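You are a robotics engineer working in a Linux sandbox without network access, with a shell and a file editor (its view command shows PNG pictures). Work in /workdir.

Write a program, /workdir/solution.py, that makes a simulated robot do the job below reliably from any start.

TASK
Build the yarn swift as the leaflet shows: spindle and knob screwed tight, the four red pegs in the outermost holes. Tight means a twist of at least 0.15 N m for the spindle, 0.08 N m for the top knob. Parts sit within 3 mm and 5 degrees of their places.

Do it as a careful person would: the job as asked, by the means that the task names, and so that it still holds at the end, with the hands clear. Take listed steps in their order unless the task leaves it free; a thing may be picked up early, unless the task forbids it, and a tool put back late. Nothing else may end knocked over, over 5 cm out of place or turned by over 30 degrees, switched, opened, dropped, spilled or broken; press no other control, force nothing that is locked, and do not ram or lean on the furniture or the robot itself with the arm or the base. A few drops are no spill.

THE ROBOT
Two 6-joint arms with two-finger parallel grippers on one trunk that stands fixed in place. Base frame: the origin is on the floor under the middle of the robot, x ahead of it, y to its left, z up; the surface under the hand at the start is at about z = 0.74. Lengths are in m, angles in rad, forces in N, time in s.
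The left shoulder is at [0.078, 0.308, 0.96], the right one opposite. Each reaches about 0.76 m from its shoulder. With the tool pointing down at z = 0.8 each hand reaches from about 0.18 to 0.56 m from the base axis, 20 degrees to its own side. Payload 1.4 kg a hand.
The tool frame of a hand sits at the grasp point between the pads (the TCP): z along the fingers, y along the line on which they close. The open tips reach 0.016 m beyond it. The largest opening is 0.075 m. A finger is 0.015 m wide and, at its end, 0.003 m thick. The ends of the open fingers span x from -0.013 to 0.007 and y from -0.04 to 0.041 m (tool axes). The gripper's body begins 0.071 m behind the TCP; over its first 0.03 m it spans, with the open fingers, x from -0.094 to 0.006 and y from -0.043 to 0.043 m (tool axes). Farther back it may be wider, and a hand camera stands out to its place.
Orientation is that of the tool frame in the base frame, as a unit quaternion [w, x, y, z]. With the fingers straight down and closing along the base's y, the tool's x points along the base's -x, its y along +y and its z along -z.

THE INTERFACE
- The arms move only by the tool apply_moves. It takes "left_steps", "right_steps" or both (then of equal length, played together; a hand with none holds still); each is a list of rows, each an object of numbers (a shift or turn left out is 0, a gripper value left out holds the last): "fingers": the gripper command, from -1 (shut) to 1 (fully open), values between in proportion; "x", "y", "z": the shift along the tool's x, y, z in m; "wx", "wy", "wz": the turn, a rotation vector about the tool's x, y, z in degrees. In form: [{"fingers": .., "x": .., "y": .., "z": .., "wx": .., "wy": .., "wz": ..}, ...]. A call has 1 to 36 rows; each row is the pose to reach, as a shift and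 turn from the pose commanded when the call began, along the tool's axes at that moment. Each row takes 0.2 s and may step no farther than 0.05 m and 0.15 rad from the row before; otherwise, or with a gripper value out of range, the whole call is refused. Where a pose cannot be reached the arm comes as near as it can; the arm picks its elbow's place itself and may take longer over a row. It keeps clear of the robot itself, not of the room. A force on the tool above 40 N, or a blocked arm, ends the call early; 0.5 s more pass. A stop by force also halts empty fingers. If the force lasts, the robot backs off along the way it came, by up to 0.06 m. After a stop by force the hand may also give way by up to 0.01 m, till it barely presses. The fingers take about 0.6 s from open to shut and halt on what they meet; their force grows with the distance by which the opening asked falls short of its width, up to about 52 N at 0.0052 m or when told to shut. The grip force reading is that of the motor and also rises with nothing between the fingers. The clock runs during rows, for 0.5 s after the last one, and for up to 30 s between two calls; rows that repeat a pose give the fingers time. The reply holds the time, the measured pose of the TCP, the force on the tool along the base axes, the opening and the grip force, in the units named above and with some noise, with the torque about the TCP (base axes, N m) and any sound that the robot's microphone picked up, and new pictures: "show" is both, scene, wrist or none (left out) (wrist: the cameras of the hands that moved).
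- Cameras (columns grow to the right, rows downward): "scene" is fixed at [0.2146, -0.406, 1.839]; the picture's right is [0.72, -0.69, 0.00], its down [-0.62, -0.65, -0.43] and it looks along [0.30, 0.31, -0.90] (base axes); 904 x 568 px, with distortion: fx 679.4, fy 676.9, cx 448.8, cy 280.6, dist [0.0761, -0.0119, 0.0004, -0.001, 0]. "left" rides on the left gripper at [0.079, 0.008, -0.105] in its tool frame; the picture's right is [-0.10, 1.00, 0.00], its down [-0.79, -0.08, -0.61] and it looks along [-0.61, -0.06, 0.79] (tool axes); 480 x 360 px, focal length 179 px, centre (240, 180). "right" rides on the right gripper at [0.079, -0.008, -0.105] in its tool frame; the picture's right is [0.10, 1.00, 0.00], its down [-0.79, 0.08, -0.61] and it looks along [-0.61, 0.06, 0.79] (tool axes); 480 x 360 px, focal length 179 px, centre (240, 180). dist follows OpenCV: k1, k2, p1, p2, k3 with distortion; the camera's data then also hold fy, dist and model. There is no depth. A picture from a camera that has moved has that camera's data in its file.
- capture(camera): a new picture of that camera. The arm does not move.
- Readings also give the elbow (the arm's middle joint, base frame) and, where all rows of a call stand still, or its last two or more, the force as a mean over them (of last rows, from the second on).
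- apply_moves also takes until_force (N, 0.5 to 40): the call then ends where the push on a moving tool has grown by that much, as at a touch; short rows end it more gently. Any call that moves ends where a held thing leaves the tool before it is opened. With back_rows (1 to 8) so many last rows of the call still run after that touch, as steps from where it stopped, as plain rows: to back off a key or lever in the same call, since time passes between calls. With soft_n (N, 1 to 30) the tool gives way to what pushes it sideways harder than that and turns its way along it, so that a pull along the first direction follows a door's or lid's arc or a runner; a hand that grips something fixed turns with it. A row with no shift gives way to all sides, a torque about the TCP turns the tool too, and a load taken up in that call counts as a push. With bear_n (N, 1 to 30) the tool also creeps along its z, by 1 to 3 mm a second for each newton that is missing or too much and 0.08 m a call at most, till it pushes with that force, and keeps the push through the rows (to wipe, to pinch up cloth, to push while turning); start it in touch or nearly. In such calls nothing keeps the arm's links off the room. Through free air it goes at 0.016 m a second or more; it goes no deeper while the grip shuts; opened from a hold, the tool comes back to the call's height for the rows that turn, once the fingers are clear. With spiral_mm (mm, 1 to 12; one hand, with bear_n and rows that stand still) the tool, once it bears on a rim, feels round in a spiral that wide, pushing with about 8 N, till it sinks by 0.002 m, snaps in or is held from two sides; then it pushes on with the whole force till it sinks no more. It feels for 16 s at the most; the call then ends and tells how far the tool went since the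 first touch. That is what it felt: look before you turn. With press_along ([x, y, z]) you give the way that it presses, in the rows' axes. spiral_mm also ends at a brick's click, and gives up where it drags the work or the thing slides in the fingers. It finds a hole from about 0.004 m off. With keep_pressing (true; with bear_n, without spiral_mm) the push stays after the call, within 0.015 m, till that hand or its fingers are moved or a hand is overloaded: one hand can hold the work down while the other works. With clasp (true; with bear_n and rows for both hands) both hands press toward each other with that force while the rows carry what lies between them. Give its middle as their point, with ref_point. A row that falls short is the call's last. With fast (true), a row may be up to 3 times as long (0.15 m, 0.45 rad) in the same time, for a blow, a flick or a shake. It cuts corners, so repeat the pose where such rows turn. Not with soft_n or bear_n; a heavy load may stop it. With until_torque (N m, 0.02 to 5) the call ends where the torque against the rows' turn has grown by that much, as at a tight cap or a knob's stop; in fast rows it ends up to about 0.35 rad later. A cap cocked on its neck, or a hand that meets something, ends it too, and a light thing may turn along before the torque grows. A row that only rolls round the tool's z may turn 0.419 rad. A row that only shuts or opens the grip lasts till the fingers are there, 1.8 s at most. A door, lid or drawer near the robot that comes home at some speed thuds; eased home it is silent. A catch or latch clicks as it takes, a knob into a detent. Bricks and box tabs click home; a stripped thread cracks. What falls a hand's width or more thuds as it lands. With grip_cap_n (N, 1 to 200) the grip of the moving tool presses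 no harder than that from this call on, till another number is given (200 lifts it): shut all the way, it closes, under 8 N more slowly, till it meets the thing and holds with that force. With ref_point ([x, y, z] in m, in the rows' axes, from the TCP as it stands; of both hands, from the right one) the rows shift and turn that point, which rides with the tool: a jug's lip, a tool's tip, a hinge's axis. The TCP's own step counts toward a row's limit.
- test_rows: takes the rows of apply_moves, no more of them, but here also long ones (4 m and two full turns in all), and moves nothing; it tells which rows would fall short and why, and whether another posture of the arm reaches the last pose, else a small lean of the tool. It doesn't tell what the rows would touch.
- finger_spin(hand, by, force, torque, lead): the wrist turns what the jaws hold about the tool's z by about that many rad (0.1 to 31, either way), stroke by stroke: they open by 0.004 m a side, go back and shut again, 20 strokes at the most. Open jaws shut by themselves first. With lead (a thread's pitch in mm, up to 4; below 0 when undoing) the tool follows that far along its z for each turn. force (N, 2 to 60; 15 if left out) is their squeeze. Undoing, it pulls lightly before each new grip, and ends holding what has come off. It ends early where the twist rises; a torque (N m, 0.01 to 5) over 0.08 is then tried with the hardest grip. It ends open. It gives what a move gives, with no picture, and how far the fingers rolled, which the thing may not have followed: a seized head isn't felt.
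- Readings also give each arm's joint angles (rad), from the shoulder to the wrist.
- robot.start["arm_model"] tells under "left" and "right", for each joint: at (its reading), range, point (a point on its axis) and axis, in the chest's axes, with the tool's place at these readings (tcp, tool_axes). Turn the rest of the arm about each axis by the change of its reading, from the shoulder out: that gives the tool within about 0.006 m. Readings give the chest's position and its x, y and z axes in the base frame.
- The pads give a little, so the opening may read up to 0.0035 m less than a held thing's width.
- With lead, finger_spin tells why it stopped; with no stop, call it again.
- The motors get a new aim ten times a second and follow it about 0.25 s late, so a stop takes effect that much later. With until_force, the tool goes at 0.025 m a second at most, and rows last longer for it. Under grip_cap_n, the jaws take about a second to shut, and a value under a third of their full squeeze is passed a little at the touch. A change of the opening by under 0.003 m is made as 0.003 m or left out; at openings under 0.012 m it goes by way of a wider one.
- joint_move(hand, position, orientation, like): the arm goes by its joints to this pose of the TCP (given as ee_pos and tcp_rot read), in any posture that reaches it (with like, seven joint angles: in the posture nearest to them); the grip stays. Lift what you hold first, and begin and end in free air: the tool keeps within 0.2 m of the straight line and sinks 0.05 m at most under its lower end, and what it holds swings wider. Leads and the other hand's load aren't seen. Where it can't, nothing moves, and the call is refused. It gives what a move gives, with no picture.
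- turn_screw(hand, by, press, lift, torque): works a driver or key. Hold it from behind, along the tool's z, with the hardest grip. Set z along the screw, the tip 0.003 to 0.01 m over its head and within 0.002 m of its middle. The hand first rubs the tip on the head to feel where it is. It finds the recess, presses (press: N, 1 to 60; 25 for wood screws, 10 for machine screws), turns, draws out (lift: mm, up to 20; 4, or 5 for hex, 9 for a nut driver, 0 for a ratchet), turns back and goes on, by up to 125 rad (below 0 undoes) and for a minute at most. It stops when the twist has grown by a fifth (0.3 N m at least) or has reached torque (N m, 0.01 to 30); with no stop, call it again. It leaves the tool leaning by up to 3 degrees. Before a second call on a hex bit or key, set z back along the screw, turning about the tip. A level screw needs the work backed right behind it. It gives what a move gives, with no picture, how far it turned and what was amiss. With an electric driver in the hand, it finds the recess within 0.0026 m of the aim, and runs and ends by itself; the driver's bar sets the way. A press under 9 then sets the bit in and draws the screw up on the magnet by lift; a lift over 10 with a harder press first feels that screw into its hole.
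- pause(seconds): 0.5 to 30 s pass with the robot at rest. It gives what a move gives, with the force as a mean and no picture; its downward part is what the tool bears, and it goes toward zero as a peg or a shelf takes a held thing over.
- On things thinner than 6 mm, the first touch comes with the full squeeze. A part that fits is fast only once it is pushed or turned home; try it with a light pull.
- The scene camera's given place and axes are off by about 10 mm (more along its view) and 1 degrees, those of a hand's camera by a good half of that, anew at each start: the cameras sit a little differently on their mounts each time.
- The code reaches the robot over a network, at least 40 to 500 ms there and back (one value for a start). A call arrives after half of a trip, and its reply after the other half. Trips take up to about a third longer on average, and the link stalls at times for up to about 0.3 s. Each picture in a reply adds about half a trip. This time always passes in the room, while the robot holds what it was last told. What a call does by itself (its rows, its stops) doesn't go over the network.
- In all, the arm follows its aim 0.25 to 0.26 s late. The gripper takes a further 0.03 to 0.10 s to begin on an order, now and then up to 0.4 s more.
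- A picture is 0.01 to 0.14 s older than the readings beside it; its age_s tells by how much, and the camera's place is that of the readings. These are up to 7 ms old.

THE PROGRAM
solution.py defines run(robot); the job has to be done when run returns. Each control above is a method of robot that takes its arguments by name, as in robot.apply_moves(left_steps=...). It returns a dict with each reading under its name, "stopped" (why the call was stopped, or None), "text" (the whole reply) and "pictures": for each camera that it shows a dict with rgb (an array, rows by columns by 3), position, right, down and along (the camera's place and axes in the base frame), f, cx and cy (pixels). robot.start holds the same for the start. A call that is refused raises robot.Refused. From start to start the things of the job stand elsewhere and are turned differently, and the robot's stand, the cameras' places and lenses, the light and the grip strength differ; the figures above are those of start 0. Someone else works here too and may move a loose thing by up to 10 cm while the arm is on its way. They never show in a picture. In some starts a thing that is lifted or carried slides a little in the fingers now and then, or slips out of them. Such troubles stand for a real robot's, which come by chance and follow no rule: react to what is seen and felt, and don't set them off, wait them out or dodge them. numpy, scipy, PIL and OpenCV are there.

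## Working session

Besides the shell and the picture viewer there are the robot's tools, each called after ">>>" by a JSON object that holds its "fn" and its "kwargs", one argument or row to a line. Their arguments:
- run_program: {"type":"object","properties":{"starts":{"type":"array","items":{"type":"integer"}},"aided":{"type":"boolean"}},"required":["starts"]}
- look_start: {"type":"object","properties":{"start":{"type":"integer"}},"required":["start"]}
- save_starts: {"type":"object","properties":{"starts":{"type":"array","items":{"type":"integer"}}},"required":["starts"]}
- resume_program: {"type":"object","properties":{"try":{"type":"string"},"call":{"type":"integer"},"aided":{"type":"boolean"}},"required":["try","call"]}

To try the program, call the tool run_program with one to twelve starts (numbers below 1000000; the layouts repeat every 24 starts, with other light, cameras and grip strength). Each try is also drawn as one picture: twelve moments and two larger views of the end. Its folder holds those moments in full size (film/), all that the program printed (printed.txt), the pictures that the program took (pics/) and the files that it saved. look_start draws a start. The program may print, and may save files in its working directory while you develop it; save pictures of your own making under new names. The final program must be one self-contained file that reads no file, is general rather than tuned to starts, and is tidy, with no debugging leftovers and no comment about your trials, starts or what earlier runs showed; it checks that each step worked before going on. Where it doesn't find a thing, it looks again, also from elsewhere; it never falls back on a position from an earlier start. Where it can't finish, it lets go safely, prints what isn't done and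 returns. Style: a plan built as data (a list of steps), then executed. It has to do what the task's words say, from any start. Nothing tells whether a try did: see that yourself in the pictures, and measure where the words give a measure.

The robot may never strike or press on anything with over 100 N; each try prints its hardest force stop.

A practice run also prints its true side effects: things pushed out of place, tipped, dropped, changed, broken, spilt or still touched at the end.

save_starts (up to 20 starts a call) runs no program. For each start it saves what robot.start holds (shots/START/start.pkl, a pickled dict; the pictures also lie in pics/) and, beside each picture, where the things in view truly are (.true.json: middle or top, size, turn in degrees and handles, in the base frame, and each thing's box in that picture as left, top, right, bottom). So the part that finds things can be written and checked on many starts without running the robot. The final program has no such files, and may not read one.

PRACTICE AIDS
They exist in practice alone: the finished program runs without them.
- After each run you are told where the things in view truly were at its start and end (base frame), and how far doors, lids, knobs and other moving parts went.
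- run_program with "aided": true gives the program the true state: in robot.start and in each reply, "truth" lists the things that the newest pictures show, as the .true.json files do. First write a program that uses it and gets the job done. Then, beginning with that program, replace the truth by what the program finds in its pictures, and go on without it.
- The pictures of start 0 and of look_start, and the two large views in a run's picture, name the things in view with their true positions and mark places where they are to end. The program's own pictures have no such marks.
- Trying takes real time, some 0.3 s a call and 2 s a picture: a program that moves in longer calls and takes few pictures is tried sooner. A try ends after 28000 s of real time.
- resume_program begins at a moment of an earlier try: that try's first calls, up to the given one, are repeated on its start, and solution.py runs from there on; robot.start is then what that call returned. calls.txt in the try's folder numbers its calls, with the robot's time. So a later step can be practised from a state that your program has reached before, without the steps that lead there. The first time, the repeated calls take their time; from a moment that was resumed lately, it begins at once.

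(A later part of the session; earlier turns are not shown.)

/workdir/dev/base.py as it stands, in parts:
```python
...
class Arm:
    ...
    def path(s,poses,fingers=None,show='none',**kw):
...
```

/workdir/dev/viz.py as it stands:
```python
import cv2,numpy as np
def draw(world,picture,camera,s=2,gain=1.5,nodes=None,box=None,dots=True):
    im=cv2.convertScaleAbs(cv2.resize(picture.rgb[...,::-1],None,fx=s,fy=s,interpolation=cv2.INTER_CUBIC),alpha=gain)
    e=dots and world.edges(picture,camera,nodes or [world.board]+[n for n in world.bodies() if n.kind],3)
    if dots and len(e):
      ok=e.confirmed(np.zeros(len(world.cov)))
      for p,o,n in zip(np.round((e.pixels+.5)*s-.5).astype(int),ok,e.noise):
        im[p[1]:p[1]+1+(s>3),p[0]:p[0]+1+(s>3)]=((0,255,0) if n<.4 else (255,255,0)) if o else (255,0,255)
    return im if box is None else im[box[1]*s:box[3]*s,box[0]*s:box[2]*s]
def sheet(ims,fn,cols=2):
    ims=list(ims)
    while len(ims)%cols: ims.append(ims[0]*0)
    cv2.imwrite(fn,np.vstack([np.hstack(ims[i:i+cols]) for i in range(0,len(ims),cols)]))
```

```bash
cd /workdir && cat dev/harness.py && cat dev/case.py && cat dev/stats.py | head -40
```

```text
import pickle,time,sys,os,cv2
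import numpy as np
import swift
from viz import draw
np.set_printoptions(precision=2,suppress=True,linewidth=200)
class Logged:
    """robot wrapper that records each call"""
    def __init__(s,robot,n0=0):
        s.robot=robot;s.start=robot.start;s.Refused=robot.Refused;s.log=[];s.n=n0;s.last=robot.start;s.things=[]
        s.note(robot.start)
    def note(s,r):
        if r.get('truth'): s.things=r['truth']
    def __getattr__(s,name):
        if name.startswith('__'): raise AttributeError(name)
        f=getattr(s.robot,name)
        def call(**kw):
            r=f(**kw);s.n+=1;s.log.append((s.n,name,kw,{k:v for k,v in r.items() if k!='pictures'}));s.note(r)
            if name!='capture':
                s.last=r
                ex=[l for l in r['text'].split('\n') if l and not (':' in l and l.split(':')[0] in r)]
                if ex or r['stopped']: print(f'   [{s.n}]',(r['stopped'] or '').split(': ',1)[-1].replace('; the commanded pose is now the measured one',''),*ex)
            return r
        return call
    def save(s): pickle.dump(s.log,open('log.pkl','wb'))
SHAPES={**{k:v.shape for k,v in swift.KINDS.items()},**{k:v[1] for k,v in swift.HOLDERS.items()},'board':swift.BOARD,'table':swift.TABLE_TOP,'palm':swift.PALM,'cam':swift.CAMERA,'f1':swift.FINGERS[1],'f-1':swift.FINGERS[-1]}
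class P(pickle.Pickler):
    def persistent_id(s,o):
        if isinstance(o,Logged): return ('robot','')
        if isinstance(o,type) and o.__name__=='Refused': return ('none','')
        if isinstance(o,swift.Sighting): return ('none','')
        if isinstance(o,swift.Shape): return ('shape',next(k for k,v in SHAPES.items() if v is o))
        if isinstance(o,swift.Kind): return ('kind',next(k for k,v in swift.KINDS.items() if v is o))
        if isinstance(o,swift.Picture): return ('pic',dict(rgb=cv2.imencode('.png',o.rgb.astype(np.uint8))[1].tobytes(),f=o.focal,cx=o.centre[0]+.5,cy=o.centre[1]+.5))
def dump(o,fn):
    with open(fn,'wb') as f: P(f).dump(o)
def load(fn,robot=None):
    class U(pickle.Unpickler):
        def persistent_load(s,p):
            k,v=p
            if k=='none': return None
            if k=='pic': return swift.Picture(dict(v,rgb=cv2.imdecode(np.frombuffer(v['rgb'],np.uint8),1)))
            return robot if k=='robot' else SHAPES[v] if k=='shape' else swift.KINDS[v]
    return U(open(fn,'rb')).load()
def snap(b,extra=None):
    r=b.hands[0].robot;os.makedirs('snap',exist_ok=True);dump((b,extra),f'snap/{r.n}.pkl');return r.n
def resume(robot,run,n):
    r=Logged(robot,n);b,extra=load(f'/workdir/runs/{run}/snap/{n}.pkl',r);return r,b,extra
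def miss(W,k):
    T=ROBOT[0].__dict__.get('seen',{});S=swift
    L=T.get('skein peg' if k.name.startswith('peg') else NAMES.get(k.name,k.name))
    if 'work board' not in T or not L: return ''
    t=T['work board'][0];B=S.flat(*t['centre'][:2],.748,(t['yaw']+90)*S.DEG);c=S.apply(k.world(),(k.shape.cloud.min(0)+k.shape.cloud.max(0))/2)
    e,t=min(((c-S.apply(S.inv(B),t['centre']),t['tilt']) for t in L),key=lambda v:np.linalg.norm(v[0]))
    return f' err{(e*1e3).round().astype(int).tolist()}t{t}/{np.arccos(min(1,k.world()[2,2]))/S.DEG:.0f}'
def watch(verbose=False):
    """save the state before each observation, for offline replay"""
    orig=swift.World.observe;os.makedirs('obs',exist_ok=True)
    def observe(W,pic,cam,focus=()):
        n=ROBOT[0].n;dump((W,pic,cam,focus),f'obs/{n:04d}.pkl')
        before=cam.parent.world();seen=orig(W,pic,cam,focus)
        if verbose: print(f'   look[{n}] {seen.share:.2f}',*[f'{k.name} {W.of(seen,k).count} {W.of(seen,k).share:.2f}'+(miss(W,k) if isinstance(k.parent,swift.Tool) else '') for k in focus if k.kind])
        return seen
    swift.World.observe=observe
ROBOT=[None];swift.Node.steady=False;swift.Node.play=None
NAMES={'collar':'wooden collar','ring':'bearing ring','washer':'brass washer','knob':'top knob'}
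def errors(b,names=None):
    """estimate minus truth, board frame, mm"""
    import swift as S
    r=b.hands[0].robot;T=getattr(r,'seen',{})
    if 'work board' not in T: return ''
    t=T['work board'][0];B=S.flat(*t['centre'][:2],.748,(t['yaw']+90)*S.DEG);out=[]
    for k,p in b.parts.items():
        if not p.known or names and k not in names: continue
        c=(p.shape.cloud.min(0)+p.shape.cloud.max(0))/2;c=S.apply(p.world(),c)
        L=T.get('skein peg' if k.startswith('peg') else NAMES.get(k,k))
        if L:
            e=min((c-S.apply(S.inv(B),t['centre']) for t in L),key=np.linalg.norm)*1e3;out.append(f'{k[:5]} {e.round().astype(int).tolist()}')
    return ' '.join(out)
def _note(s,r):
    if r.get('truth'):
        tr=r['truth'];tr=tr['things'] if isinstance(tr,dict) else tr
        s.things=tr;d={}
        for t in tr: d.setdefault(t['name'],[]).append(t)
        s.__dict__.setdefault('seen',{}).update(d)
Logged.note=_note
def truth_of(b,name):
    L=b.hands[0].robot.__dict__.get('seen',{}).get('skein peg' if name.startswith('peg') else NAMES.get(name,name),[])
    return [([round(c*1e3) for c in t['centre']],t['yaw'],t['tilt']) for t in L if not name.startswith('peg') or t['centre'][2]>.8 or t['tilt']>3]
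def drive(robot,run=None,n=None,stop=None,first=None,verbose=False,fix=None,attempts=None,skip=()):
    """runs the plan with snapshots and logs; all detail goes to trace.txt, a digest is printed"""
    import traceback,io
    out=sys.stdout;log=open('trace.txt','w',buffering=1);sys.stdout=log
    def say(*a): print(*a);print(*a,file=out)
    if run: robot,b,(k,trouble)=resume(robot,run,n)
    else: robot=Logged(robot);b=swift.Workshop(robot);k=0;trouble=None
    if first is not None: k=first
    b.__dict__.setdefault('loose',{p for n,p in b.parts.items() if n not in swift.SEATS});b.mishaps=(swift.Trouble,robot.Refused)
    ROBOT[0]=robot;watch(verbose);t0=time.time();digest=[]
    if fix: fix(b)
    try:
        while k<len(swift.PLAN) and k!=stop:
            text,action,args=swift.PLAN[k];ok=False
            for attempt in range(attempts or swift.ATTEMPTS):
                print(f'\n== {k} {text} @{snap(b,(k,trouble))} t={time.time()-t0:.0f}')
                try:
                    if trouble: b.recover(b_trouble(b,trouble),attempt%2==0 and attempt>0)
                    action(b,**args);ok=True;trouble=None;break
                except (swift.Trouble,robot.Refused) as e:
                    trouble=(str(e),getattr(getattr(e,'part',None),'name',None))
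                    where=[f.name for f in traceback.extract_tb(e.__traceback__)[1:]]
                    say(f'!! {k} @{robot.n} {e} in {">".join(where)}',truth_of(b,trouble[1] or args.get('part','studded foot')))
            name=args.get('part','lower arm')
            print('\n   truth',truth_of(b,name),'foot',truth_of(b,'studded foot'),errors(b,[name,'studded foot'] if k else None))
            digest.append(f'{k}@{robot.n}/{time.time()-t0:.0f}s')
            if not ok:
                say('GAVE UP at',text)
                if k not in skip: break
                p=b.parts[args['part']];b.leave();b.joints.pop(p.name,None);trouble=None
                if not p.known: b.rest(p,swift.flat(.3,.9,-.5));p.stray=None
            k+=1
        snap(b,(k,trouble))
        if k!=stop: b.leave();say('DONE' if k==len(swift.PLAN) else 'LEFT')
    except Exception: say(traceback.format_exc()[-1500:])
    finally: robot.save();say(*digest);sys.stdout=out
def b_trouble(b,t): return swift.Lost(b.parts[t[1]]) if t[1] else swift.Trouble(t[0])
def dropper(chances,seed,rows=26):
    """lets parts fall some rows after lift-off"""
    rng=np.random.default_rng(seed);todo={k:int(rng.integers(2,rows)) for k,p in chances.items() if rng.random()<p}
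    orig=swift.Hand.follow
    def follow(hand,path,bias=None,**o):
        part=hand.held
        if part and part.name in todo and bias is None:
            k=todo[part.name]
            if k<len(path) or len(path)>12:
                k=min(k,len(path)-3);del todo[part.name]
                if k>0: orig(hand,path[:k])
                orig(hand,path[max(k,0):k+3],opening=part.kind.grip.girth*1e-3+.008)
                hand.held=None;hand.grip(0,show='wrist');print('DROPPED',part.name,k,(hand.pose[:3,3]*1e3).round());raise swift.Lost(part)
            todo[part.name]-=len(path)
        return orig(hand,path,bias,**o)
    swift.Hand.follow=follow
import sys; sys.path.insert(0,'/workdir/dev')
from harness import *
def run(robot):
    run=open('/workdir/tmp/case').read().split()
    drive(robot,run=run[0],n=int(run[1]),verbose=True,stop=int(run[2]))
"""stats.py run: descents per step and final yaws"""
import sys,glob,re,pickle
for d in sorted(glob.glob(f'/workdir/runs/{sys.argv[1]}_start*')):
    t=open(d+'/trace.txt').read();o=[]
    for m in re.split(r'\n== ',t)[1:]:
        k=m.split()[0];w=''.join(re.findall(r'  ([DPR]);',m));pl=m.count('witness') 
        if 'P' in w or 'R' in w or (int(k) in range(14,18) and m.count('plunge')>3): o.append(f"{k}:{w or 'pl%d'%m.count('plunge')}")
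    last={}
    for n,name,kw,r in pickle.load(open(d+'/log.pkl','rb')):
        tr=r.get('truth') or [];tr=tr['things'] if isinstance(tr,dict) else tr
        for x in tr: last[x['name']]=x
    y=lambda n:round((last[n]['yaw']-last['studded foot']['yaw']+45)%90-45)
    print(d[-7:],*o,'| yaw',y('cross foot'),y('lower arm'),y('upper arm'))
```

>>> {"fn": "run_program", "kwargs": {
  "starts": [412,413,414,415,416,417,418,419,420,421,422,423]
}}

```text
start 412: the program ran to its end; ended at 1394 s after 535 calls; force stops 0; side effects: none; picture: runs/072_start412/film.png
truly, at the start (base frame, m): studded foot middle [0.442, 0.061, 0.763], turned -89.0 degrees; cross foot middle [0.438, -0.274, 0.758], turned 1.0 degrees; wooden collar middle [0.532, -0.084, 0.768], turned 81.0 degrees; bearing ring middle [0.53, -0.359, 0.744], turned -66.0 degrees; lower arm middle [0.235, 0.057, 0.757], turned -89.0 degrees; upper arm middle [0.295, 0.058, 0.757], turned -89.0 degrees; brass washer middle [0.266, -0.212, 0.758], turned -89.0 degrees; skein peg middle [0.511, 0.387, 0.796], turned -89.0 degrees; skein peg middle [0.441, 0.386, 0.796], turned -89.0 degrees; skein peg middle [0.512, 0.332, 0.796], turned -89.0 degrees; skein peg middle [0.442, 0.331, 0.796], turned -89.0 degrees; spindle middle [0.513, 0.252, 0.788], turned -89.0 degrees; top knob middle [0.411, -0.195, 0.757], turned -89.0 degrees; work board middle [0.387, 0.06, 0.752], turned -89.0 degrees; swift leaflet middle [0.695, -0.29, 0.873], turned -90.0 degrees
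truly, at the end (base frame, m): studded foot middle [0.401, 0.125, 0.764], turned -93.0 degrees; cross foot middle [0.401, 0.125, 0.758], turned -3.0 degrees; wooden collar middle [0.401, 0.125, 0.788], turned 96.0 degrees; lower arm middle [0.401, 0.126, 0.825], turned -92.0 degrees; upper arm middle [0.401, 0.126, 0.825], turned -4.0 degrees; brass washer middle [0.401, 0.126, 0.836], turned -110.0 degrees; skein peg middle [0.408, 0.316, 0.868], turned -107.0 degrees; skein peg middle [0.591, 0.113, 0.868], turned -114.0 degrees; skein peg middle [0.394, -0.064, 0.868], turned -142.0 degrees; top knob middle [0.401, 0.125, 0.848], turned -56.0 degrees; tea towel middle [0.352, 0.551, 0.76], its own corners [[0.395, 0.538, 0.741], [0.431, 0.658, 0.742], [0.354, 0.638, 0.742], [0.237, 0.494, 0.741]], 24% lying open; orange t-shirt middle [0.646, 0.558, 0.773], its own corners (two of the hem, then the upper outer ends) [[0.689, 0.543, 0.741], [0.635, 0.538, 0.741], [0.547, 0.539, 0.741], [0.691, 0.61, 0.741]], the middle of its top edge [0.616, 0.56, 0.797], 19% lying open
put the lower arm on: the lower arm is not where it was
The yarn swift is built.

start 413: the program ran to its end; ended at 1218 s after 521 calls; force stops 0; side effects: none; picture: runs/072_start413/film.png
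truly, at the start (base frame, m): studded foot middle [0.537, 0.06, 0.763], turned -91.0 degrees; cross foot middle [0.519, -0.275, 0.758], turned -1.0 degrees; wooden collar middle [0.473, -0.052, 0.768], turned -4.0 degrees; bearing ring middle [0.51, -0.366, 0.744], turned -124.0 degrees; lower arm middle [0.33, 0.065, 0.757], turned -91.0 degrees; upper arm middle [0.39, 0.064, 0.757], turned -91.0 degrees; brass washer middle [0.35, -0.206, 0.758], turned -91.0 degrees; skein peg middle [0.62, 0.383, 0.796], turned -91.0 degrees; skein peg middle [0.551, 0.385, 0.796], turned -91.0 degrees; skein peg middle [0.619, 0.328, 0.796], turned -91.0 degrees; skein peg middle [0.549, 0.33, 0.796], turned -91.0 degrees; spindle middle [0.617, 0.248, 0.788], turned -91.0 degrees; top knob middle [0.496, -0.194, 0.757], turned -91.0 degrees; tea towel middle [0.452, 0.551, 0.76], its own corners [[0.495, 0.538, 0.741], [0.531, 0.658, 0.742], [0.454, 0.638, 0.742], [0.337, 0.494, 0.741]], 24% lying open; work board middle [0.482, 0.061, 0.752], turned -91.0 degrees
truly, at the end (base frame, m): studded foot middle [0.436, 0.114, 0.764], turned -98.0 degrees; cross foot middle [0.436, 0.114, 0.758], turned -6.0 degrees; wooden collar middle [0.436, 0.114, 0.788], turned 19.0 degrees; lower arm middle [0.436, 0.115, 0.825], turned 83.0 degrees; upper arm middle [0.436, 0.115, 0.825], turned -9.0 degrees; brass washer middle [0.436, 0.115, 0.836], turned -71.0 degrees; skein peg middle [0.458, 0.304, 0.868], turned -108.0 degrees; skein peg middle [0.248, 0.144, 0.869], turned -149.0 degrees; skein peg middle [0.623, 0.086, 0.867], turned -131.0 degrees; top knob middle [0.436, 0.114, 0.848], turned -69.0 degrees; tea towel middle [0.452, 0.551, 0.76], its own corners [[0.495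, 0.538, 0.741], [0.531, 0.658, 0.742], [0.454, 0.638, 0.742], [0.337, 0.494, 0.741]], 24% lying open
put the lower arm on: the lower arm is not where it was
The yarn swift is built.

start 414: the program ran to its end; ended at 1126 s after 469 calls; force stops 0; side effects: none; picture: runs/072_start414/film.png
truly, at the start (base frame, m): studded foot middle [0.494, 0.16, 0.763], turned -92.0 degrees; cross foot middle [0.407, -0.198, 0.758], turned -11.0 degrees; wooden collar middle [0.576, -0.023, 0.768], turned -33.0 degrees; bearing ring middle [0.549, -0.108, 0.752], turned -92.0 degrees; lower arm middle [0.287, 0.167, 0.757], turned -92.0 degrees; upper arm middle [0.347, 0.165, 0.757], turned -92.0 degrees; brass washer middle [0.304, -0.104, 0.758], turned -92.0 degrees; skein peg middle [0.58, 0.482, 0.796], turned -92.0 degrees; skein peg middle [0.51, 0.484, 0.796], turned -92.0 degrees; skein peg middle [0.578, 0.427, 0.796], turned -92.0 degrees; skein peg middle [0.508, 0.429, 0.796], turned -92.0 degrees; spindle middle [0.575, 0.347, 0.788], turned -92.0 degrees; top knob middle [0.45, -0.094, 0.757], turned -92.0 degrees; work board middle [0.439, 0.161, 0.752], turned -92.0 degrees
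truly, at the end (base frame, m): studded foot middle [0.402, 0.117, 0.764], turned -94.0 degrees; cross foot middle [0.402, 0.117, 0.758], turned -3.0 degrees; wooden collar middle [0.402, 0.117, 0.788], turned -25.0 degrees; lower arm middle [0.402, 0.117, 0.825], turned 87.0 degrees; upper arm middle [0.402, 0.117, 0.825], turned -2.0 degrees; brass washer middle [0.402, 0.117, 0.836], turned -64.0 degrees; skein peg middle [0.412, 0.307, 0.868], turned -113.0 degrees; skein peg middle [0.592, 0.109, 0.868], turned -131.0 degrees; skein peg middle [0.392, -0.072, 0.868], turned -152.0 degrees; top knob middle [0.402, 0.117, 0.848], turned 178.0 degrees; tea towel middle [0.402, 0.651, 0.76], its own corners [[0.445, 0.638, 0.741], [0.481, 0.758, 0.742], [0.404, 0.738, 0.742], [0.287, 0.594, 0.741]], 24% lying open; work board middle [0.439, 0.162, 0.752], turned -92.0 degrees
The yarn swift is built.

start 415: the program ran to its end; ended at 1183 s after 485 calls; force stops 0; side effects: none; picture: runs/072_start415/film.png
truly, at the start (base frame, m): studded foot middle [0.483, 0.013, 0.763], turned -90.0 degrees; cross foot middle [0.357, -0.342, 0.758], turned 0.0 degrees; wooden collar middle [0.563, -0.164, 0.768], turned -68.0 degrees; bearing ring middle [0.546, -0.253, 0.752], turned -90.0 degrees; lower arm middle [0.284, 0.076, 0.757], turned -87.0 degrees; upper arm middle [0.336, 0.014, 0.757], turned -90.0 degrees; brass washer middle [0.301, -0.256, 0.758], turned -90.0 degrees; skein peg middle [0.56, 0.337, 0.796], turned -90.0 degrees; skein peg middle [0.49, 0.338, 0.796], turned -90.0 degrees; skein peg middle [0.56, 0.282, 0.796], turned -90.0 degrees; skein peg middle [0.49, 0.283, 0.796], turned -90.0 degrees; spindle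 middle [0.559, 0.202, 0.788], turned -90.0 degrees; top knob middle [0.446, -0.242, 0.757], turned -90.0 degrees; tea towel middle [0.402, 0.501, 0.76], its own corners [[0.445, 0.488, 0.741], [0.481, 0.608, 0.742], [0.404, 0.588, 0.742], [0.287, 0.444, 0.741]], 24% lying open; work board middle [0.428, 0.013, 0.752], turned -90.0 degrees; swift leaflet middle [0.735, -0.313, 0.873], turned -90.0 degrees
truly, at the end (base frame, m): studded foot middle [0.412, 0.116, 0.764], turned -97.0 degrees; cross foot middle [0.412, 0.116, 0.758], turned -7.0 degrees; wooden collar middle [0.412, 0.117, 0.788], turned -54.0 degrees; lower arm middle [0.412, 0.117, 0.825], turned -97.0 degrees; upper arm middle [0.412, 0.117, 0.825], turned -8.0 degrees; brass washer middle [0.412, 0.117, 0.836], turned -79.0 degrees; skein peg middle [0.434, 0.306, 0.868], turned -97.0 degrees; skein peg middle [0.225, 0.145, 0.868], turned -148.0 degrees; skein peg middle [0.6, 0.089, 0.868], turned -119.0 degrees; skein peg middle [0.391, -0.072, 0.868], turned -146.0 degrees; top knob middle [0.412, 0.116, 0.848], turned -60.0 degrees; tea towel middle [0.402, 0.501, 0.76], its own corners [[0.445, 0.488, 0.741], [0.481, 0.608, 0.742], [0.404, 0.588, 0.742], [0.287, 0.444, 0.741]], 24% lying open
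The yarn swift is built.

start 416: the program ran to its end; ended at 1204 s after 534 calls; force stops 0; side effects: none; picture: runs/072_start416/film.png
truly, at the start (base frame, m): studded foot middle [0.485, 0.0, 0.763], turned -90.0 degrees; cross foot middle [0.475, -0.335, 0.758], turned 0.0 degrees; wooden collar middle [0.555, -0.152, 0.768], turned -46.0 degrees; bearing ring middle [0.55, -0.265, 0.752], turned -90.0 degrees; lower arm middle [0.278, 0.0, 0.757], turned -90.0 degrees; upper arm middle [0.338, 0.0, 0.757], turned -90.0 degrees; brass washer middle [0.305, -0.27, 0.758], turned -90.0 degrees; skein peg middle [0.56, 0.325, 0.796], turned -90.0 degrees; skein peg middle [0.49, 0.325, 0.796], turned -90.0 degrees; skein peg middle [0.56, 0.27, 0.796], turned -90.0 degrees; skein peg middle [0.49, 0.27, 0.796], turned -90.0 degrees; spindle middle [0.56, 0.19, 0.788], turned -90.0 degrees; top knob middle [0.45, -0.255, 0.757], turned -90.0 degrees; tea towel middle [0.402, 0.501, 0.76], its own corners [[0.445, 0.488, 0.741], [0.481, 0.608, 0.742], [0.404, 0.588, 0.742], [0.287, 0.444, 0.741]], 24% lying open; work board middle [0.43, 0.0, 0.752], turned -90.0 degrees; swift leaflet middle [0.737, -0.325, 0.873], turned -90.0 degrees
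truly, at the end (base frame, m): studded foot middle [0.418, 0.122, 0.764], turned -132.0 degrees; cross foot middle [0.418, 0.122, 0.758], turned -41.0 degrees; wooden collar middle [0.418, 0.122, 0.788], turned -26.0 degrees; lower arm middle [0.418, 0.122, 0.825], turned -131.0 degrees; upper arm middle [0.418, 0.122, 0.825], turned 137.0 degrees; brass washer middle [0.418, 0.122, 0.836], turned -124.0 degrees; skein peg middle [0.544, 0.265, 0.868], turned -132.0 degrees; skein peg middle [0.557, -0.009, 0.868], turned -112.0 degrees; skein peg middle [0.292, -0.02, 0.868], turned -171.0 degrees; top knob middle [0.418, 0.122, 0.848], turned -62.0 degrees; tea towel middle [0.402, 0.501, 0.76], its own corners [[0.445, 0.488, 0.741], [0.481, 0.608, 0.742], [0.404, 0.588, 0.742], [0.287, 0.444, 0.741]], 24% lying open
screw the spindle tight: the studded foot is not where it was
The yarn swift is built.

start 417: the program ran to its end; ended at 1307 s after 564 calls; force stops 0; side effects: none; picture: runs/072_start417/film.png
truly, at the start (base frame, m): studded foot middle [0.485, 0.0, 0.763], turned -90.0 degrees; cross foot middle [0.475, -0.335, 0.758], turned 0.0 degrees; wooden collar middle [0.576, -0.112, 0.768], turned 89.0 degrees; bearing ring middle [0.472, -0.403, 0.744], turned 140.0 degrees; lower arm middle [0.278, 0.0, 0.757], turned -90.0 degrees; upper arm middle [0.338, 0.0, 0.757], turned -90.0 degrees; brass washer middle [0.305, -0.27, 0.758], turned -90.0 degrees; skein peg middle [0.56, 0.325, 0.796], turned -90.0 degrees; skein peg middle [0.49, 0.325, 0.796], turned -90.0 degrees; skein peg middle [0.56, 0.27, 0.796], turned -90.0 degrees; skein peg middle [0.49, 0.27, 0.796], turned -90.0 degrees; spindle middle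 [0.56, 0.19, 0.788], turned -90.0 degrees; top knob middle [0.45, -0.255, 0.757], turned -90.0 degrees; tea towel middle [0.402, 0.501, 0.76], its own corners [[0.445, 0.488, 0.741], [0.481, 0.608, 0.742], [0.404, 0.588, 0.742], [0.287, 0.444, 0.741]], 24% lying open; work board middle [0.43, 0.0, 0.752], turned -90.0 degrees
truly, at the end (base frame, m): studded foot middle [0.42, 0.12, 0.764], turned -96.0 degrees; cross foot middle [0.42, 0.121, 0.758], turned -5.0 degrees; wooden collar middle [0.42, 0.121, 0.788], turned 103.0 degrees; lower arm middle [0.419, 0.121, 0.825], turned -95.0 degrees; upper arm middle [0.419, 0.121, 0.825], turned 173.0 degrees; brass washer middle [0.419, 0.121, 0.836], turned -87.0 degrees; skein peg middle [0.435, 0.31, 0.868], turned -95.0 degrees; skein peg middle [0.231, 0.144, 0.868], turned -156.0 degrees; skein peg middle [0.608, 0.099, 0.868], turned -136.0 degrees; skein peg middle [0.403, -0.068, 0.868], turned -145.0 degrees; top knob middle [0.42, 0.12, 0.848], turned -60.0 degrees; tea towel middle [0.402, 0.501, 0.76], its own corners [[0.445, 0.488, 0.741], [0.481, 0.608, 0.742], [0.404, 0.588, 0.742], [0.287, 0.444, 0.741]], 24% lying open
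lay the cross foot into the studded foot: the cross foot is not where it was
The yarn swift is built.

start 418: the program ran to its end; ended at 1185 s after 509 calls; force stops 0; side effects: none; picture: runs/072_start418/film.png
truly, at the start (base frame, m): studded foot middle [0.491, 0.0, 0.763], turned -90.0 degrees; cross foot middle [0.481, -0.335, 0.758], turned 0.0 degrees; wooden collar middle [0.577, -0.099, 0.768], turned -174.0 degrees; bearing ring middle [0.44, -0.422, 0.744], turned -174.0 degrees; lower arm middle [0.284, 0.001, 0.757], turned -90.0 degrees; upper arm middle [0.344, 0.001, 0.757], turned -90.0 degrees; brass washer middle [0.311, -0.269, 0.758], turned -90.0 degrees; skein peg middle [0.567, 0.325, 0.796], turned -90.0 degrees; skein peg middle [0.497, 0.325, 0.796], turned -90.0 degrees; skein peg middle [0.567, 0.27, 0.796], turned -90.0 degrees; skein peg middle [0.497, 0.27, 0.796], turned -90.0 degrees; spindle middle [0.567, 0.19, 0.788], turned -90.0 degrees; top knob middle [0.456, -0.255, 0.757], turned -90.0 degrees; tea towel middle [0.402, 0.501, 0.76], its own corners [[0.445, 0.488, 0.741], [0.481, 0.608, 0.742], [0.404, 0.588, 0.742], [0.287, 0.444, 0.741]], 24% lying open; work board middle [0.436, 0.0, 0.752], turned -90.0 degrees; swift leaflet middle [0.738, -0.312, 0.873], turned -93.0 degrees
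truly, at the end (base frame, m): studded foot middle [0.419, 0.118, 0.764], turned -94.0 degrees; cross foot middle [0.419, 0.119, 0.758], turned -4.0 degrees; wooden collar middle [0.42, 0.119, 0.788], turned -158.0 degrees; lower arm middle [0.419, 0.119, 0.825], turned -93.0 degrees; upper arm middle [0.419, 0.119, 0.825], turned 175.0 degrees; brass washer middle [0.419, 0.119, 0.836], turned -77.0 degrees; skein peg middle [0.43, 0.309, 0.868], turned -94.0 degrees; skein peg middle [0.23, 0.136, 0.868], turned -144.0 degrees; skein peg middle [0.609, 0.101, 0.868], turned -145.0 degrees; skein peg middle [0.409, -0.071, 0.868], turned -134.0 degrees; top knob middle [0.419, 0.118, 0.848], turned -55.0 degrees; tea towel middle [0.402, 0.501, 0.76], its own corners [[0.445, 0.488, 0.741], [0.481, 0.608, 0.742], [0.404, 0.588, 0.742], [0.287, 0.444, 0.741]], 24% lying open
The yarn swift is built.

start 419: the program ran to its end; ended at 1209 s after 505 calls; force stops 0; side effects: none; picture: runs/072_start419/film.png
truly, at the start (base frame, m): studded foot middle [0.485, 0.05, 0.763], turned -90.0 degrees; cross foot middle [0.475, -0.285, 0.758], turned 0.0 degrees; wooden collar middle [0.567, -0.126, 0.768], turned 117.0 degrees; bearing ring middle [0.541, -0.212, 0.752], turned -2.0 degrees; lower arm middle [0.289, 0.175, 0.757], turned -88.0 degrees; upper arm middle [0.338, 0.05, 0.757], turned -90.0 degrees; brass washer middle [0.305, -0.22, 0.758], turned -90.0 degrees; skein peg middle [0.56, 0.375, 0.796], turned -90.0 degrees; skein peg middle [0.49, 0.375, 0.796], turned -90.0 degrees; skein peg middle [0.56, 0.32, 0.796], turned -90.0 degrees; skein peg middle [0.49, 0.32, 0.796], turned -90.0 degrees; spindle middle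 [0.56, 0.24, 0.788], turned -90.0 degrees; top knob middle [0.45, -0.205, 0.757], turned -90.0 degrees; tea towel middle [0.402, 0.551, 0.76], its own corners [[0.445, 0.538, 0.741], [0.481, 0.658, 0.742], [0.404, 0.638, 0.742], [0.287, 0.494, 0.741]], 24% lying open; work board middle [0.43, 0.05, 0.752], turned -90.0 degrees; swift leaflet middle [0.727, -0.283, 0.873], turned -90.0 degrees
truly, at the end (base frame, m): studded foot middle [0.429, 0.112, 0.764], turned -93.0 degrees; cross foot middle [0.429, 0.111, 0.758], turned -1.0 degrees; wooden collar middle [0.43, 0.112, 0.788], turned 134.0 degrees; lower arm middle [0.429, 0.111, 0.825], turned -91.0 degrees; upper arm middle [0.429, 0.112, 0.825], turned -2.0 degrees; brass washer middle [0.429, 0.112, 0.836], turned -86.0 degrees; skein peg middle [0.434, 0.301, 0.868], turned -102.0 degrees; skein peg middle [0.619, 0.105, 0.868], turned -102.0 degrees; skein peg middle [0.425, -0.078, 0.868], turned -141.0 degrees; top knob middle [0.429, 0.112, 0.848], turned -61.0 degrees; tea towel middle [0.402, 0.551, 0.76], its own corners [[0.445, 0.538, 0.741], [0.481, 0.658, 0.742], [0.404, 0.638, 0.742], [0.287, 0.494, 0.741]], 24% lying open
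The yarn swift is built.

start 420: the program ran to its end; ended at 1294 s after 485 calls; force stops 0; side effects: none; picture: runs/072_start420/film.png
truly, at the start (base frame, m): studded foot middle [0.435, 0.05, 0.763], turned -90.0 degrees; cross foot middle [0.36, -0.28, 0.758], turned -3.0 degrees; wooden collar middle [0.539, -0.093, 0.768], turned -89.0 degrees; bearing ring middle [0.38, -0.388, 0.744], turned -175.0 degrees; lower arm middle [0.228, 0.05, 0.757], turned -90.0 degrees; upper arm middle [0.288, 0.05, 0.757], turned -90.0 degrees; brass washer middle [0.255, -0.22, 0.758], turned -90.0 degrees; skein peg middle [0.51, 0.375, 0.796], turned -90.0 degrees; skein peg middle [0.44, 0.375, 0.796], turned -90.0 degrees; skein peg middle [0.51, 0.32, 0.796], turned -90.0 degrees; skein peg middle [0.44, 0.32, 0.796], turned -90.0 degrees; spindle middle [0.51, 0.24, 0.788], turned -90.0 degrees; top knob middle [0.4, -0.205, 0.757], turned -90.0 degrees; tea towel middle [0.352, 0.551, 0.76], its own corners [[0.395, 0.538, 0.741], [0.431, 0.658, 0.742], [0.354, 0.638, 0.742], [0.237, 0.494, 0.741]], 24% lying open; work board middle [0.38, 0.05, 0.752], turned -90.0 degrees; swift leaflet middle [0.69, -0.283, 0.873], turned -92.0 degrees
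truly, at the end (base frame, m): studded foot middle [0.397, 0.12, 0.764], turned -93.0 degrees; cross foot middle [0.397, 0.12, 0.758], turned -2.0 degrees; wooden collar middle [0.397, 0.12, 0.788], turned -81.0 degrees; lower arm middle [0.397, 0.121, 0.825], turned -93.0 degrees; upper arm middle [0.397, 0.121, 0.825], turned -4.0 degrees; brass washer middle [0.397, 0.12, 0.836], turned -108.0 degrees; skein peg middle [0.406, 0.311, 0.868], turned -104.0 degrees; skein peg middle [0.208, 0.135, 0.868], turned -153.0 degrees; skein peg middle [0.587, 0.106, 0.868], turned -114.0 degrees; skein peg middle [0.389, -0.069, 0.868], turned -139.0 degrees; top knob middle [0.397, 0.12, 0.848], turned -67.0 degrees; tea towel middle [0.352, 0.551, 0.76], its own corners [[0.395, 0.538, 0.741], [0.431, 0.658, 0.742], [0.354, 0.638, 0.742], [0.237, 0.494, 0.741]], 24% lying open; orange t-shirt middle [0.646, 0.558, 0.773], its own corners (two of the hem, then the upper outer ends) [[0.689, 0.543, 0.741], [0.635, 0.538, 0.741], [0.547, 0.539, 0.741], [0.691, 0.61, 0.741]], the middle of its top edge [0.616, 0.56, 0.797], 19% lying open
The yarn swift is built.

start 421: the program ran to its end; ended at 1242 s after 498 calls; force stops 0; side effects: none; picture: runs/072_start421/film.png
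truly, at the start (base frame, m): studded foot middle [0.489, 0.056, 0.763], turned -90.0 degrees; cross foot middle [0.427, -0.303, 0.758], turned 17.0 degrees; wooden collar middle [0.563, -0.145, 0.768], turned -90.0 degrees; bearing ring middle [0.553, -0.21, 0.752], turned -90.0 degrees; lower arm middle [0.282, 0.057, 0.757], turned -90.0 degrees; upper arm middle [0.342, 0.057, 0.757], turned -90.0 degrees; brass washer middle [0.308, -0.213, 0.758], turned -90.0 degrees; skein peg middle [0.566, 0.38, 0.796], turned -90.0 degrees; skein peg middle [0.496, 0.381, 0.796], turned -90.0 degrees; skein peg middle [0.566, 0.325, 0.796], turned -90.0 degrees; skein peg middle [0.496, 0.326, 0.796], turned -90.0 degrees; spindle middle [0.565, 0.245, 0.788], turned -90.0 degrees; top knob middle [0.453, -0.199, 0.757], turned -90.0 degrees; tea towel middle [0.402, 0.551, 0.76], its own corners [[0.445, 0.538, 0.741], [0.481, 0.658, 0.742], [0.404, 0.638, 0.742], [0.287, 0.494, 0.741]], 24% lying open; work board middle [0.434, 0.056, 0.752], turned -90.0 degrees
truly, at the end (base frame, m): studded foot middle [0.417, 0.109, 0.764], turned -93.0 degrees; cross foot middle [0.417, 0.109, 0.758], turned -3.0 degrees; wooden collar middle [0.417, 0.109, 0.788], turned -72.0 degrees; lower arm middle [0.417, 0.109, 0.825], turned -91.0 degrees; upper arm middle [0.416, 0.109, 0.825], turned -3.0 degrees; brass washer middle [0.417, 0.109, 0.836], turned -84.0 degrees; skein peg middle [0.421, 0.298, 0.868], turned -101.0 degrees; skein peg middle [0.227, 0.117, 0.868], turned -155.0 degrees; skein peg middle [0.606, 0.101, 0.868], turned -113.0 degrees; skein peg middle [0.412, -0.081, 0.868], turned -140.0 degrees; top knob middle [0.417, 0.109, 0.848], turned -56.0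 degrees; tea towel middle [0.402, 0.551, 0.76], its own corners [[0.445, 0.538, 0.741], [0.481, 0.658, 0.742], [0.404, 0.638, 0.742], [0.287, 0.494, 0.741]], 24% lying open
The yarn swift is built.

start 422: the program ran to its end; ended at 1100 s after 477 calls; force stops 0; side effects: none; picture: runs/072_start422/film.png
truly, at the start (base frame, m): studded foot middle [0.435, 0.16, 0.763], turned -90.0 degrees; cross foot middle [0.424, -0.175, 0.758], turned 0.0 degrees; wooden collar middle [0.501, -0.017, 0.768], turned 33.0 degrees; bearing ring middle [0.347, -0.257, 0.744], turned 179.0 degrees; lower arm middle [0.228, 0.161, 0.757], turned -90.0 degrees; upper arm middle [0.288, 0.161, 0.757], turned -90.0 degrees; brass washer middle [0.254, -0.109, 0.758], turned -90.0 degrees; skein peg middle [0.512, 0.485, 0.796], turned -90.0 degrees; skein peg middle [0.442, 0.485, 0.796], turned -90.0 degrees; skein peg middle [0.511, 0.43, 0.796], turned -90.0 degrees; skein peg middle [0.441, 0.43, 0.796], turned -90.0 degrees; spindle middle [0.511, 0.35, 0.788], turned -90.0 degrees; top knob middle [0.399, -0.095, 0.757], turned -90.0 degrees; work board middle [0.38, 0.16, 0.752], turned -90.0 degrees
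truly, at the end (base frame, m): studded foot middle [0.392, 0.12, 0.764], turned -92.0 degrees; cross foot middle [0.392, 0.119, 0.758], turned -2.0 degrees; wooden collar middle [0.392, 0.12, 0.788], turned 41.0 degrees; lower arm middle [0.391, 0.12, 0.825], turned -90.0 degrees; upper arm middle [0.391, 0.12, 0.825], turned 1.0 degrees; brass washer middle [0.392, 0.119, 0.836], turned -72.0 degrees; skein peg middle [0.392, 0.31, 0.868], turned -110.0 degrees; skein peg middle [0.201, 0.118, 0.868], turned -169.0 degrees; skein peg middle [0.581, 0.121, 0.868], turned -129.0 degrees; skein peg middle [0.391, -0.07, 0.868], turned -160.0 degrees; top knob middle [0.392, 0.12, 0.848], turned -69.0 degrees; tea towel middle [0.352, 0.651, 0.76], its own corners [[0.395, 0.638, 0.741], [0.431, 0.758, 0.742], [0.354, 0.738, 0.742], [0.237, 0.594, 0.741]], 24% lying open; work board middle [0.38, 0.161, 0.752], turned -90.0 degrees
The yarn swift is built.

start 423: the program ran to its end; ended at 1148 s after 489 calls; force stops 0; side effects: none; picture: runs/072_start423/film.png
truly, at the start (base frame, m): studded foot middle [0.435, 0.05, 0.763], turned -90.0 degrees; cross foot middle [0.425, -0.285, 0.758], turned 0.0 degrees; wooden collar middle [0.49, -0.116, 0.768], turned -111.0 degrees; bearing ring middle [0.34, -0.365, 0.744], turned -38.0 degrees; lower arm middle [0.225, 0.105, 0.757], turned -87.0 degrees; upper arm middle [0.288, 0.05, 0.757], turned -90.0 degrees; brass washer middle [0.255, -0.22, 0.758], turned -90.0 degrees; skein peg middle [0.51, 0.375, 0.796], turned -90.0 degrees; skein peg middle [0.44, 0.375, 0.796], turned -90.0 degrees; skein peg middle [0.51, 0.32, 0.796], turned -90.0 degrees; skein peg middle [0.44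, 0.32, 0.796], turned -90.0 degrees; spindle middle [0.51, 0.24, 0.788], turned -90.0 degrees; top knob middle [0.4, -0.205, 0.757], turned -90.0 degrees; tea towel middle [0.352, 0.551, 0.76], its own corners [[0.395, 0.538, 0.741], [0.431, 0.658, 0.742], [0.354, 0.638, 0.742], [0.237, 0.494, 0.741]], 24% lying open; work board middle [0.38, 0.05, 0.752], turned -90.0 degrees; orange t-shirt middle [0.646, 0.558, 0.773], its own corners (two of the hem, then the upper outer ends) [[0.689, 0.543, 0.741], [0.635, 0.538, 0.741], [0.547, 0.539, 0.741], [0.691, 0.61, 0.741]], the middle of its top edge [0.616, 0.56, 0.797], 19% lying open
truly, at the end (base frame, m): studded foot middle [0.396, 0.118, 0.764], turned -89.0 degrees; cross foot middle [0.396, 0.118, 0.758], turned 3.0 degrees; wooden collar middle [0.396, 0.118, 0.788], turned -94.0 degrees; lower arm middle [0.396, 0.118, 0.825], turned -90.0 degrees; upper arm middle [0.396, 0.117, 0.825], turned 0.0 degrees; brass washer middle [0.396, 0.117, 0.836], turned -104.0 degrees; skein peg middle [0.396, 0.308, 0.868], turned -100.0 degrees; skein peg middle [0.206, 0.118, 0.868], turned -153.0 degrees; skein peg middle [0.586, 0.116, 0.868], turned -91.0 degrees; top knob middle [0.396, 0.118, 0.848], turned -53.0 degrees; tea towel middle [0.352, 0.551, 0.76], its own corners [[0.395, 0.538, 0.741], [0.431, 0.658, 0.742], [0.354, 0.638, 0.742], [0.237, 0.494, 0.741]], 24% lying open; orange t-shirt middle [0.646, 0.558, 0.773], its own corners (two of the hem, then the upper outer ends) [[0.689, 0.543, 0.741], [0.635, 0.538, 0.741], [0.547, 0.539, 0.741], [0.691, 0.61, 0.741]], the middle of its top edge [0.616, 0.56, 0.797], 19% lying open
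put the collar on: the collar is not where it was
lay the upper arm into the lower one: the lower arm is not where it was
The yarn swift is built.
```

```bash
cd /workdir && python3 - <<'P'
import sys,glob,cv2;sys.path.insert(0,'dev')
from viz import sheet
ims=[]
for s,side,k in ((412,'left',-3),(414,'left',-3),(419,'left',-3),(416,'left',-3),(416,'left',-2),(416,'left',-1),(413,'right',-1),(423,'right',-1)):
    f=sorted(glob.glob(f'runs/072_start{s}/pics/*_{side}*.png'),key=lambda f:int(f.split('/')[-1].split('_')[0]))[k]
    im=cv2.convertScaleAbs(cv2.imread(f)[0:300],alpha=1.5)
    cv2.putText(im,f'{s} '+f.split('/')[-1],(4,16),0,.55,(0,255,255),1);ims.append(im)
sheet(ims,'tmp/w.png',3)
P
```

```text
(no output)
```

View /workdir/tmp/w.png

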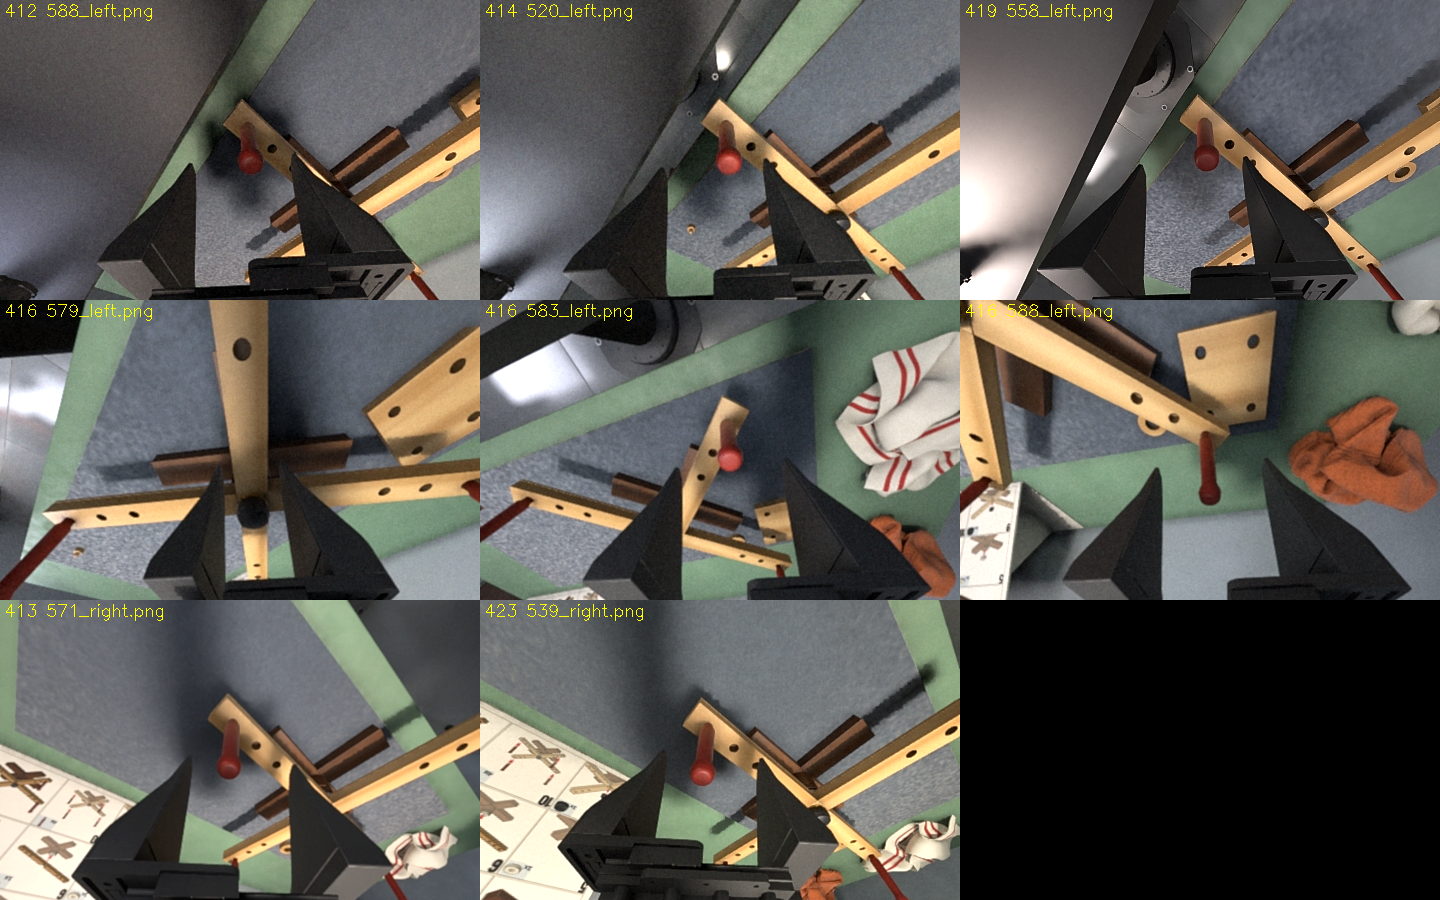

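```bash
cd /workdir && head -5 runs/072_start412/calls.txt | cut -c1-250; for d in runs/07[12]_start*; do n=$(grep -ci "thud\|left the\|slip\|crack\|blocked\|force" $d/calls.txt); echo -n "${d##*start}:$n "; done; echo; cat runs/07[12]_start*/printed.txt | sort | uniq -c; cat runs/07[12]_start*/calls.txt | sed 's/[0-9.]\+/N/g' | cut -c1-140 | sort | uniq -c | sort -rn | head -20
```

```text
1 5.2 s apply_moves
2 7.6 s apply_moves
3 8.3 s capture
4 15.8 s apply_moves
5 21.6 s apply_moves
400:0 401:0 402:0 403:0 404:0 405:0 406:0 407:0 408:0 409:0 410:0 411:0 412:0 413:0 414:0 415:0 416:0 417:0 418:0 419:0 420:0 421:0 422:0 423:0 
     24 The yarn swift is built.
      1 lay the cross foot into the studded foot: the cross foot is not where it was
      3 lay the upper arm into the lower one: the lower arm is not where it was
      5 put the collar on: the collar is not where it was
      2 put the lower arm on: the lower arm is not where it was
      1 screw the spindle tight: the studded foot is not where it was
      1 set the knob on the spindle: the knob does not sit right
  11233 N N s apply_moves
   1210 N N s capture
      2 N N s joint_move
```

```bash
cd /workdir && grep -n joint_move runs/07[12]_start*/calls.txt; grep -n "joint_move" -B12 -A6 src/d_*.py | head -70; grep -l "not where\|not sit" runs/07[12]_start*/printed.txt | tr '\n' ' '; ls runs/072_start412/film runs/072_start413/film | tr '\n' ' '
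```

```text
runs/072_start412/calls.txt:219:219 569.0 s joint_move
runs/072_start413/calls.txt:215:215 467.2 s joint_move
106-                self.anchor()
107-                if self.held and "left the tool" in reply["text"]:
108-                    part, self.held = self.held, None
109-                    raise Lost(part)
110-                raise Trouble(f"the {self.side} arm was stopped: {reply['stopped'] or 'out of reach'}")
111-
112-    def anchor(self):
113-        """Sets the command to where the arm is, after a stop has left it unknown."""
114-        self.aim = self.command = np.clip(self.tool.angles, LOWEST + 0.01, HIGHEST - 0.01)
115-        pose = forward(self.side, self.command)[0]
116-        orientation = np.roll(Rotation.from_matrix(pose[:3, :3]).as_quat(), 1).tolist()
117-        with suppress(self.robot.Refused):
118:            self.read(self.robot.joint_move(hand=self.side, position=pose[:3, 3].tolist(), orientation=orientation))
119-
120-    def follow(self, path, bias=None, **options):
121-        """Goes through joint angles, leading each joint by its friction in the way that it has to go.
122-
123-        A bias presses on something. Without one the way is free, and what is left over improves the lead.
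124-        """
runs/071_start402/printed.txt runs/071_start403/printed.txt runs/071_start406/printed.txt runs/071_start407/printed.txt runs/071_start408/printed.txt runs/071_start410/printed.txt runs/071_start411/printed.txt runs/072_start412/printed.txt runs/072_start413/printed.txt runs/072_start416/printed.txt runs/072_start417/printed.txt runs/072_start423/printed.txt runs/072_start412/film: 00_0s.png 01_43s.png 02_100s.png 03_144s.png 04_212s.png 05_313s.png 06_484s.png 07_674s.png 08_834s.png 09_980s.png 10_1205s.png 11_1394s.png  runs/072_start413/film: 00_0s.png 01_38s.png 02_91s.png 03_130s.png 04_189s.png 05_269s.png 06_428s.png 07_603s.png 08_747s.png 09_873s.png 10_1078s.png 11_1218s.png 
```

```bash
cd /workdir && for s in 412 413; do n=$(grep joint_move runs/072_start$s/calls.txt | cut -d' ' -f1); sed -n "$((n-10)),$((n+12))p" runs/072_start$s/calls.txt | tr '\n' ';'; echo; ls runs/072_start$s/pics | grep png | sort -n | awk -F_ '$1>205 && $1<262' | tr '\n' ' '; echo; done; cat runs/072_start412/pics/$(ls runs/072_start412/pics | grep json | sort -n | sed -n 100p) | head -c 600
```

```text
209 544.4 s capture;210 546.1 s apply_moves;211 547.5 s apply_moves;212 549.1 s apply_moves;213 556.3 s apply_moves;214 559.7 s apply_moves;215 562.2 s apply_moves;216 564.5 s apply_moves;217 566.2 s apply_moves;218 567.8 s apply_moves;219 569.0 s joint_move;220 570.4 s apply_moves;221 571.8 s apply_moves;222 574.2 s apply_moves;223 577.1 s apply_moves;224 584.9 s apply_moves;225 587.4 s apply_moves;226 589.7 s apply_moves;227 591.8 s apply_moves;228 593.6 s apply_moves;229 599.1 s apply_moves;230 601.2 s apply_moves;231 603.3 s apply_moves;
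206_right.png 207_right.png 210_right.png 211_right.png 212_right.png 217_right.png 221_right.png 226_left.png 227_right.png 231_right.png 236_right.png 240_right.png 244_left.png 245_right.png 251_right.png 254_right.png 256_left.png 257_left.png 258_left.png 260_left.png 
205 441.1 s capture;206 442.4 s apply_moves;207 444.0 s apply_moves;208 445.5 s apply_moves;209 452.9 s apply_moves;210 458.9 s apply_moves;211 461.2 s apply_moves;212 463.2 s apply_moves;213 464.6 s apply_moves;214 466.4 s apply_moves;215 467.2 s joint_move;216 468.5 s apply_moves;217 469.7 s apply_moves;218 471.9 s apply_moves;219 475.2 s apply_moves;220 484.3 s apply_moves;221 486.6 s apply_moves;222 488.6 s apply_moves;223 490.0 s apply_moves;224 491.6 s apply_moves;225 497.4 s apply_moves;226 502.9 s apply_moves;227 504.8 s apply_moves;
206_left.png 208_left.png 209_left.png 210_left.png 217_left.png 222_left.png 225_left.png 228_right.png 229_right.png 230_right.png 233_right.png 234_right.png 235_right.png 237_right.png 245_right.png 248_right.png 251_left.png 252_left.png 253_left.png 255_left.png 260_left.png 261_left.png 
{"position": [0.3698, 0.0699, 0.9269], "right": [0.0963, 0.994, 0.0517], "down": [0.5759, -0.098, 0.8117], "along": [0.8119, -0.0484, -0.5818], "f": 179.4, "cx": 240.0, "cy": 180.0, "age_s": 0.049}
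```

```bash
cd /workdir && python3 - <<'P'
import sys,glob,cv2;sys.path.insert(0,'dev')
from viz import sheet
ims=[]
for s,lo,hi in ((412,231,258),(413,228,253)):
    fs=[f for f in sorted(glob.glob(f'runs/072_start{s}/pics/*.png'),key=lambda f:int(f.split('/')[-1].split('_')[0])) if lo<=int(f.split('/')[-1].split('_')[0])<=hi]
    for f in fs[:12]:
        im=cv2.resize(cv2.convertScaleAbs(cv2.imread(f)[0:300],alpha=1.5),None,fx=.75,fy=.75,interpolation=cv2.INTER_AREA)
        cv2.putText(im,f'{s} '+f.split('/')[-1],(4,16),0,.5,(0,255,255),1);ims.append(im)
sheet(ims,'tmp/w.png',4)
P
```

```text
(no output)
```

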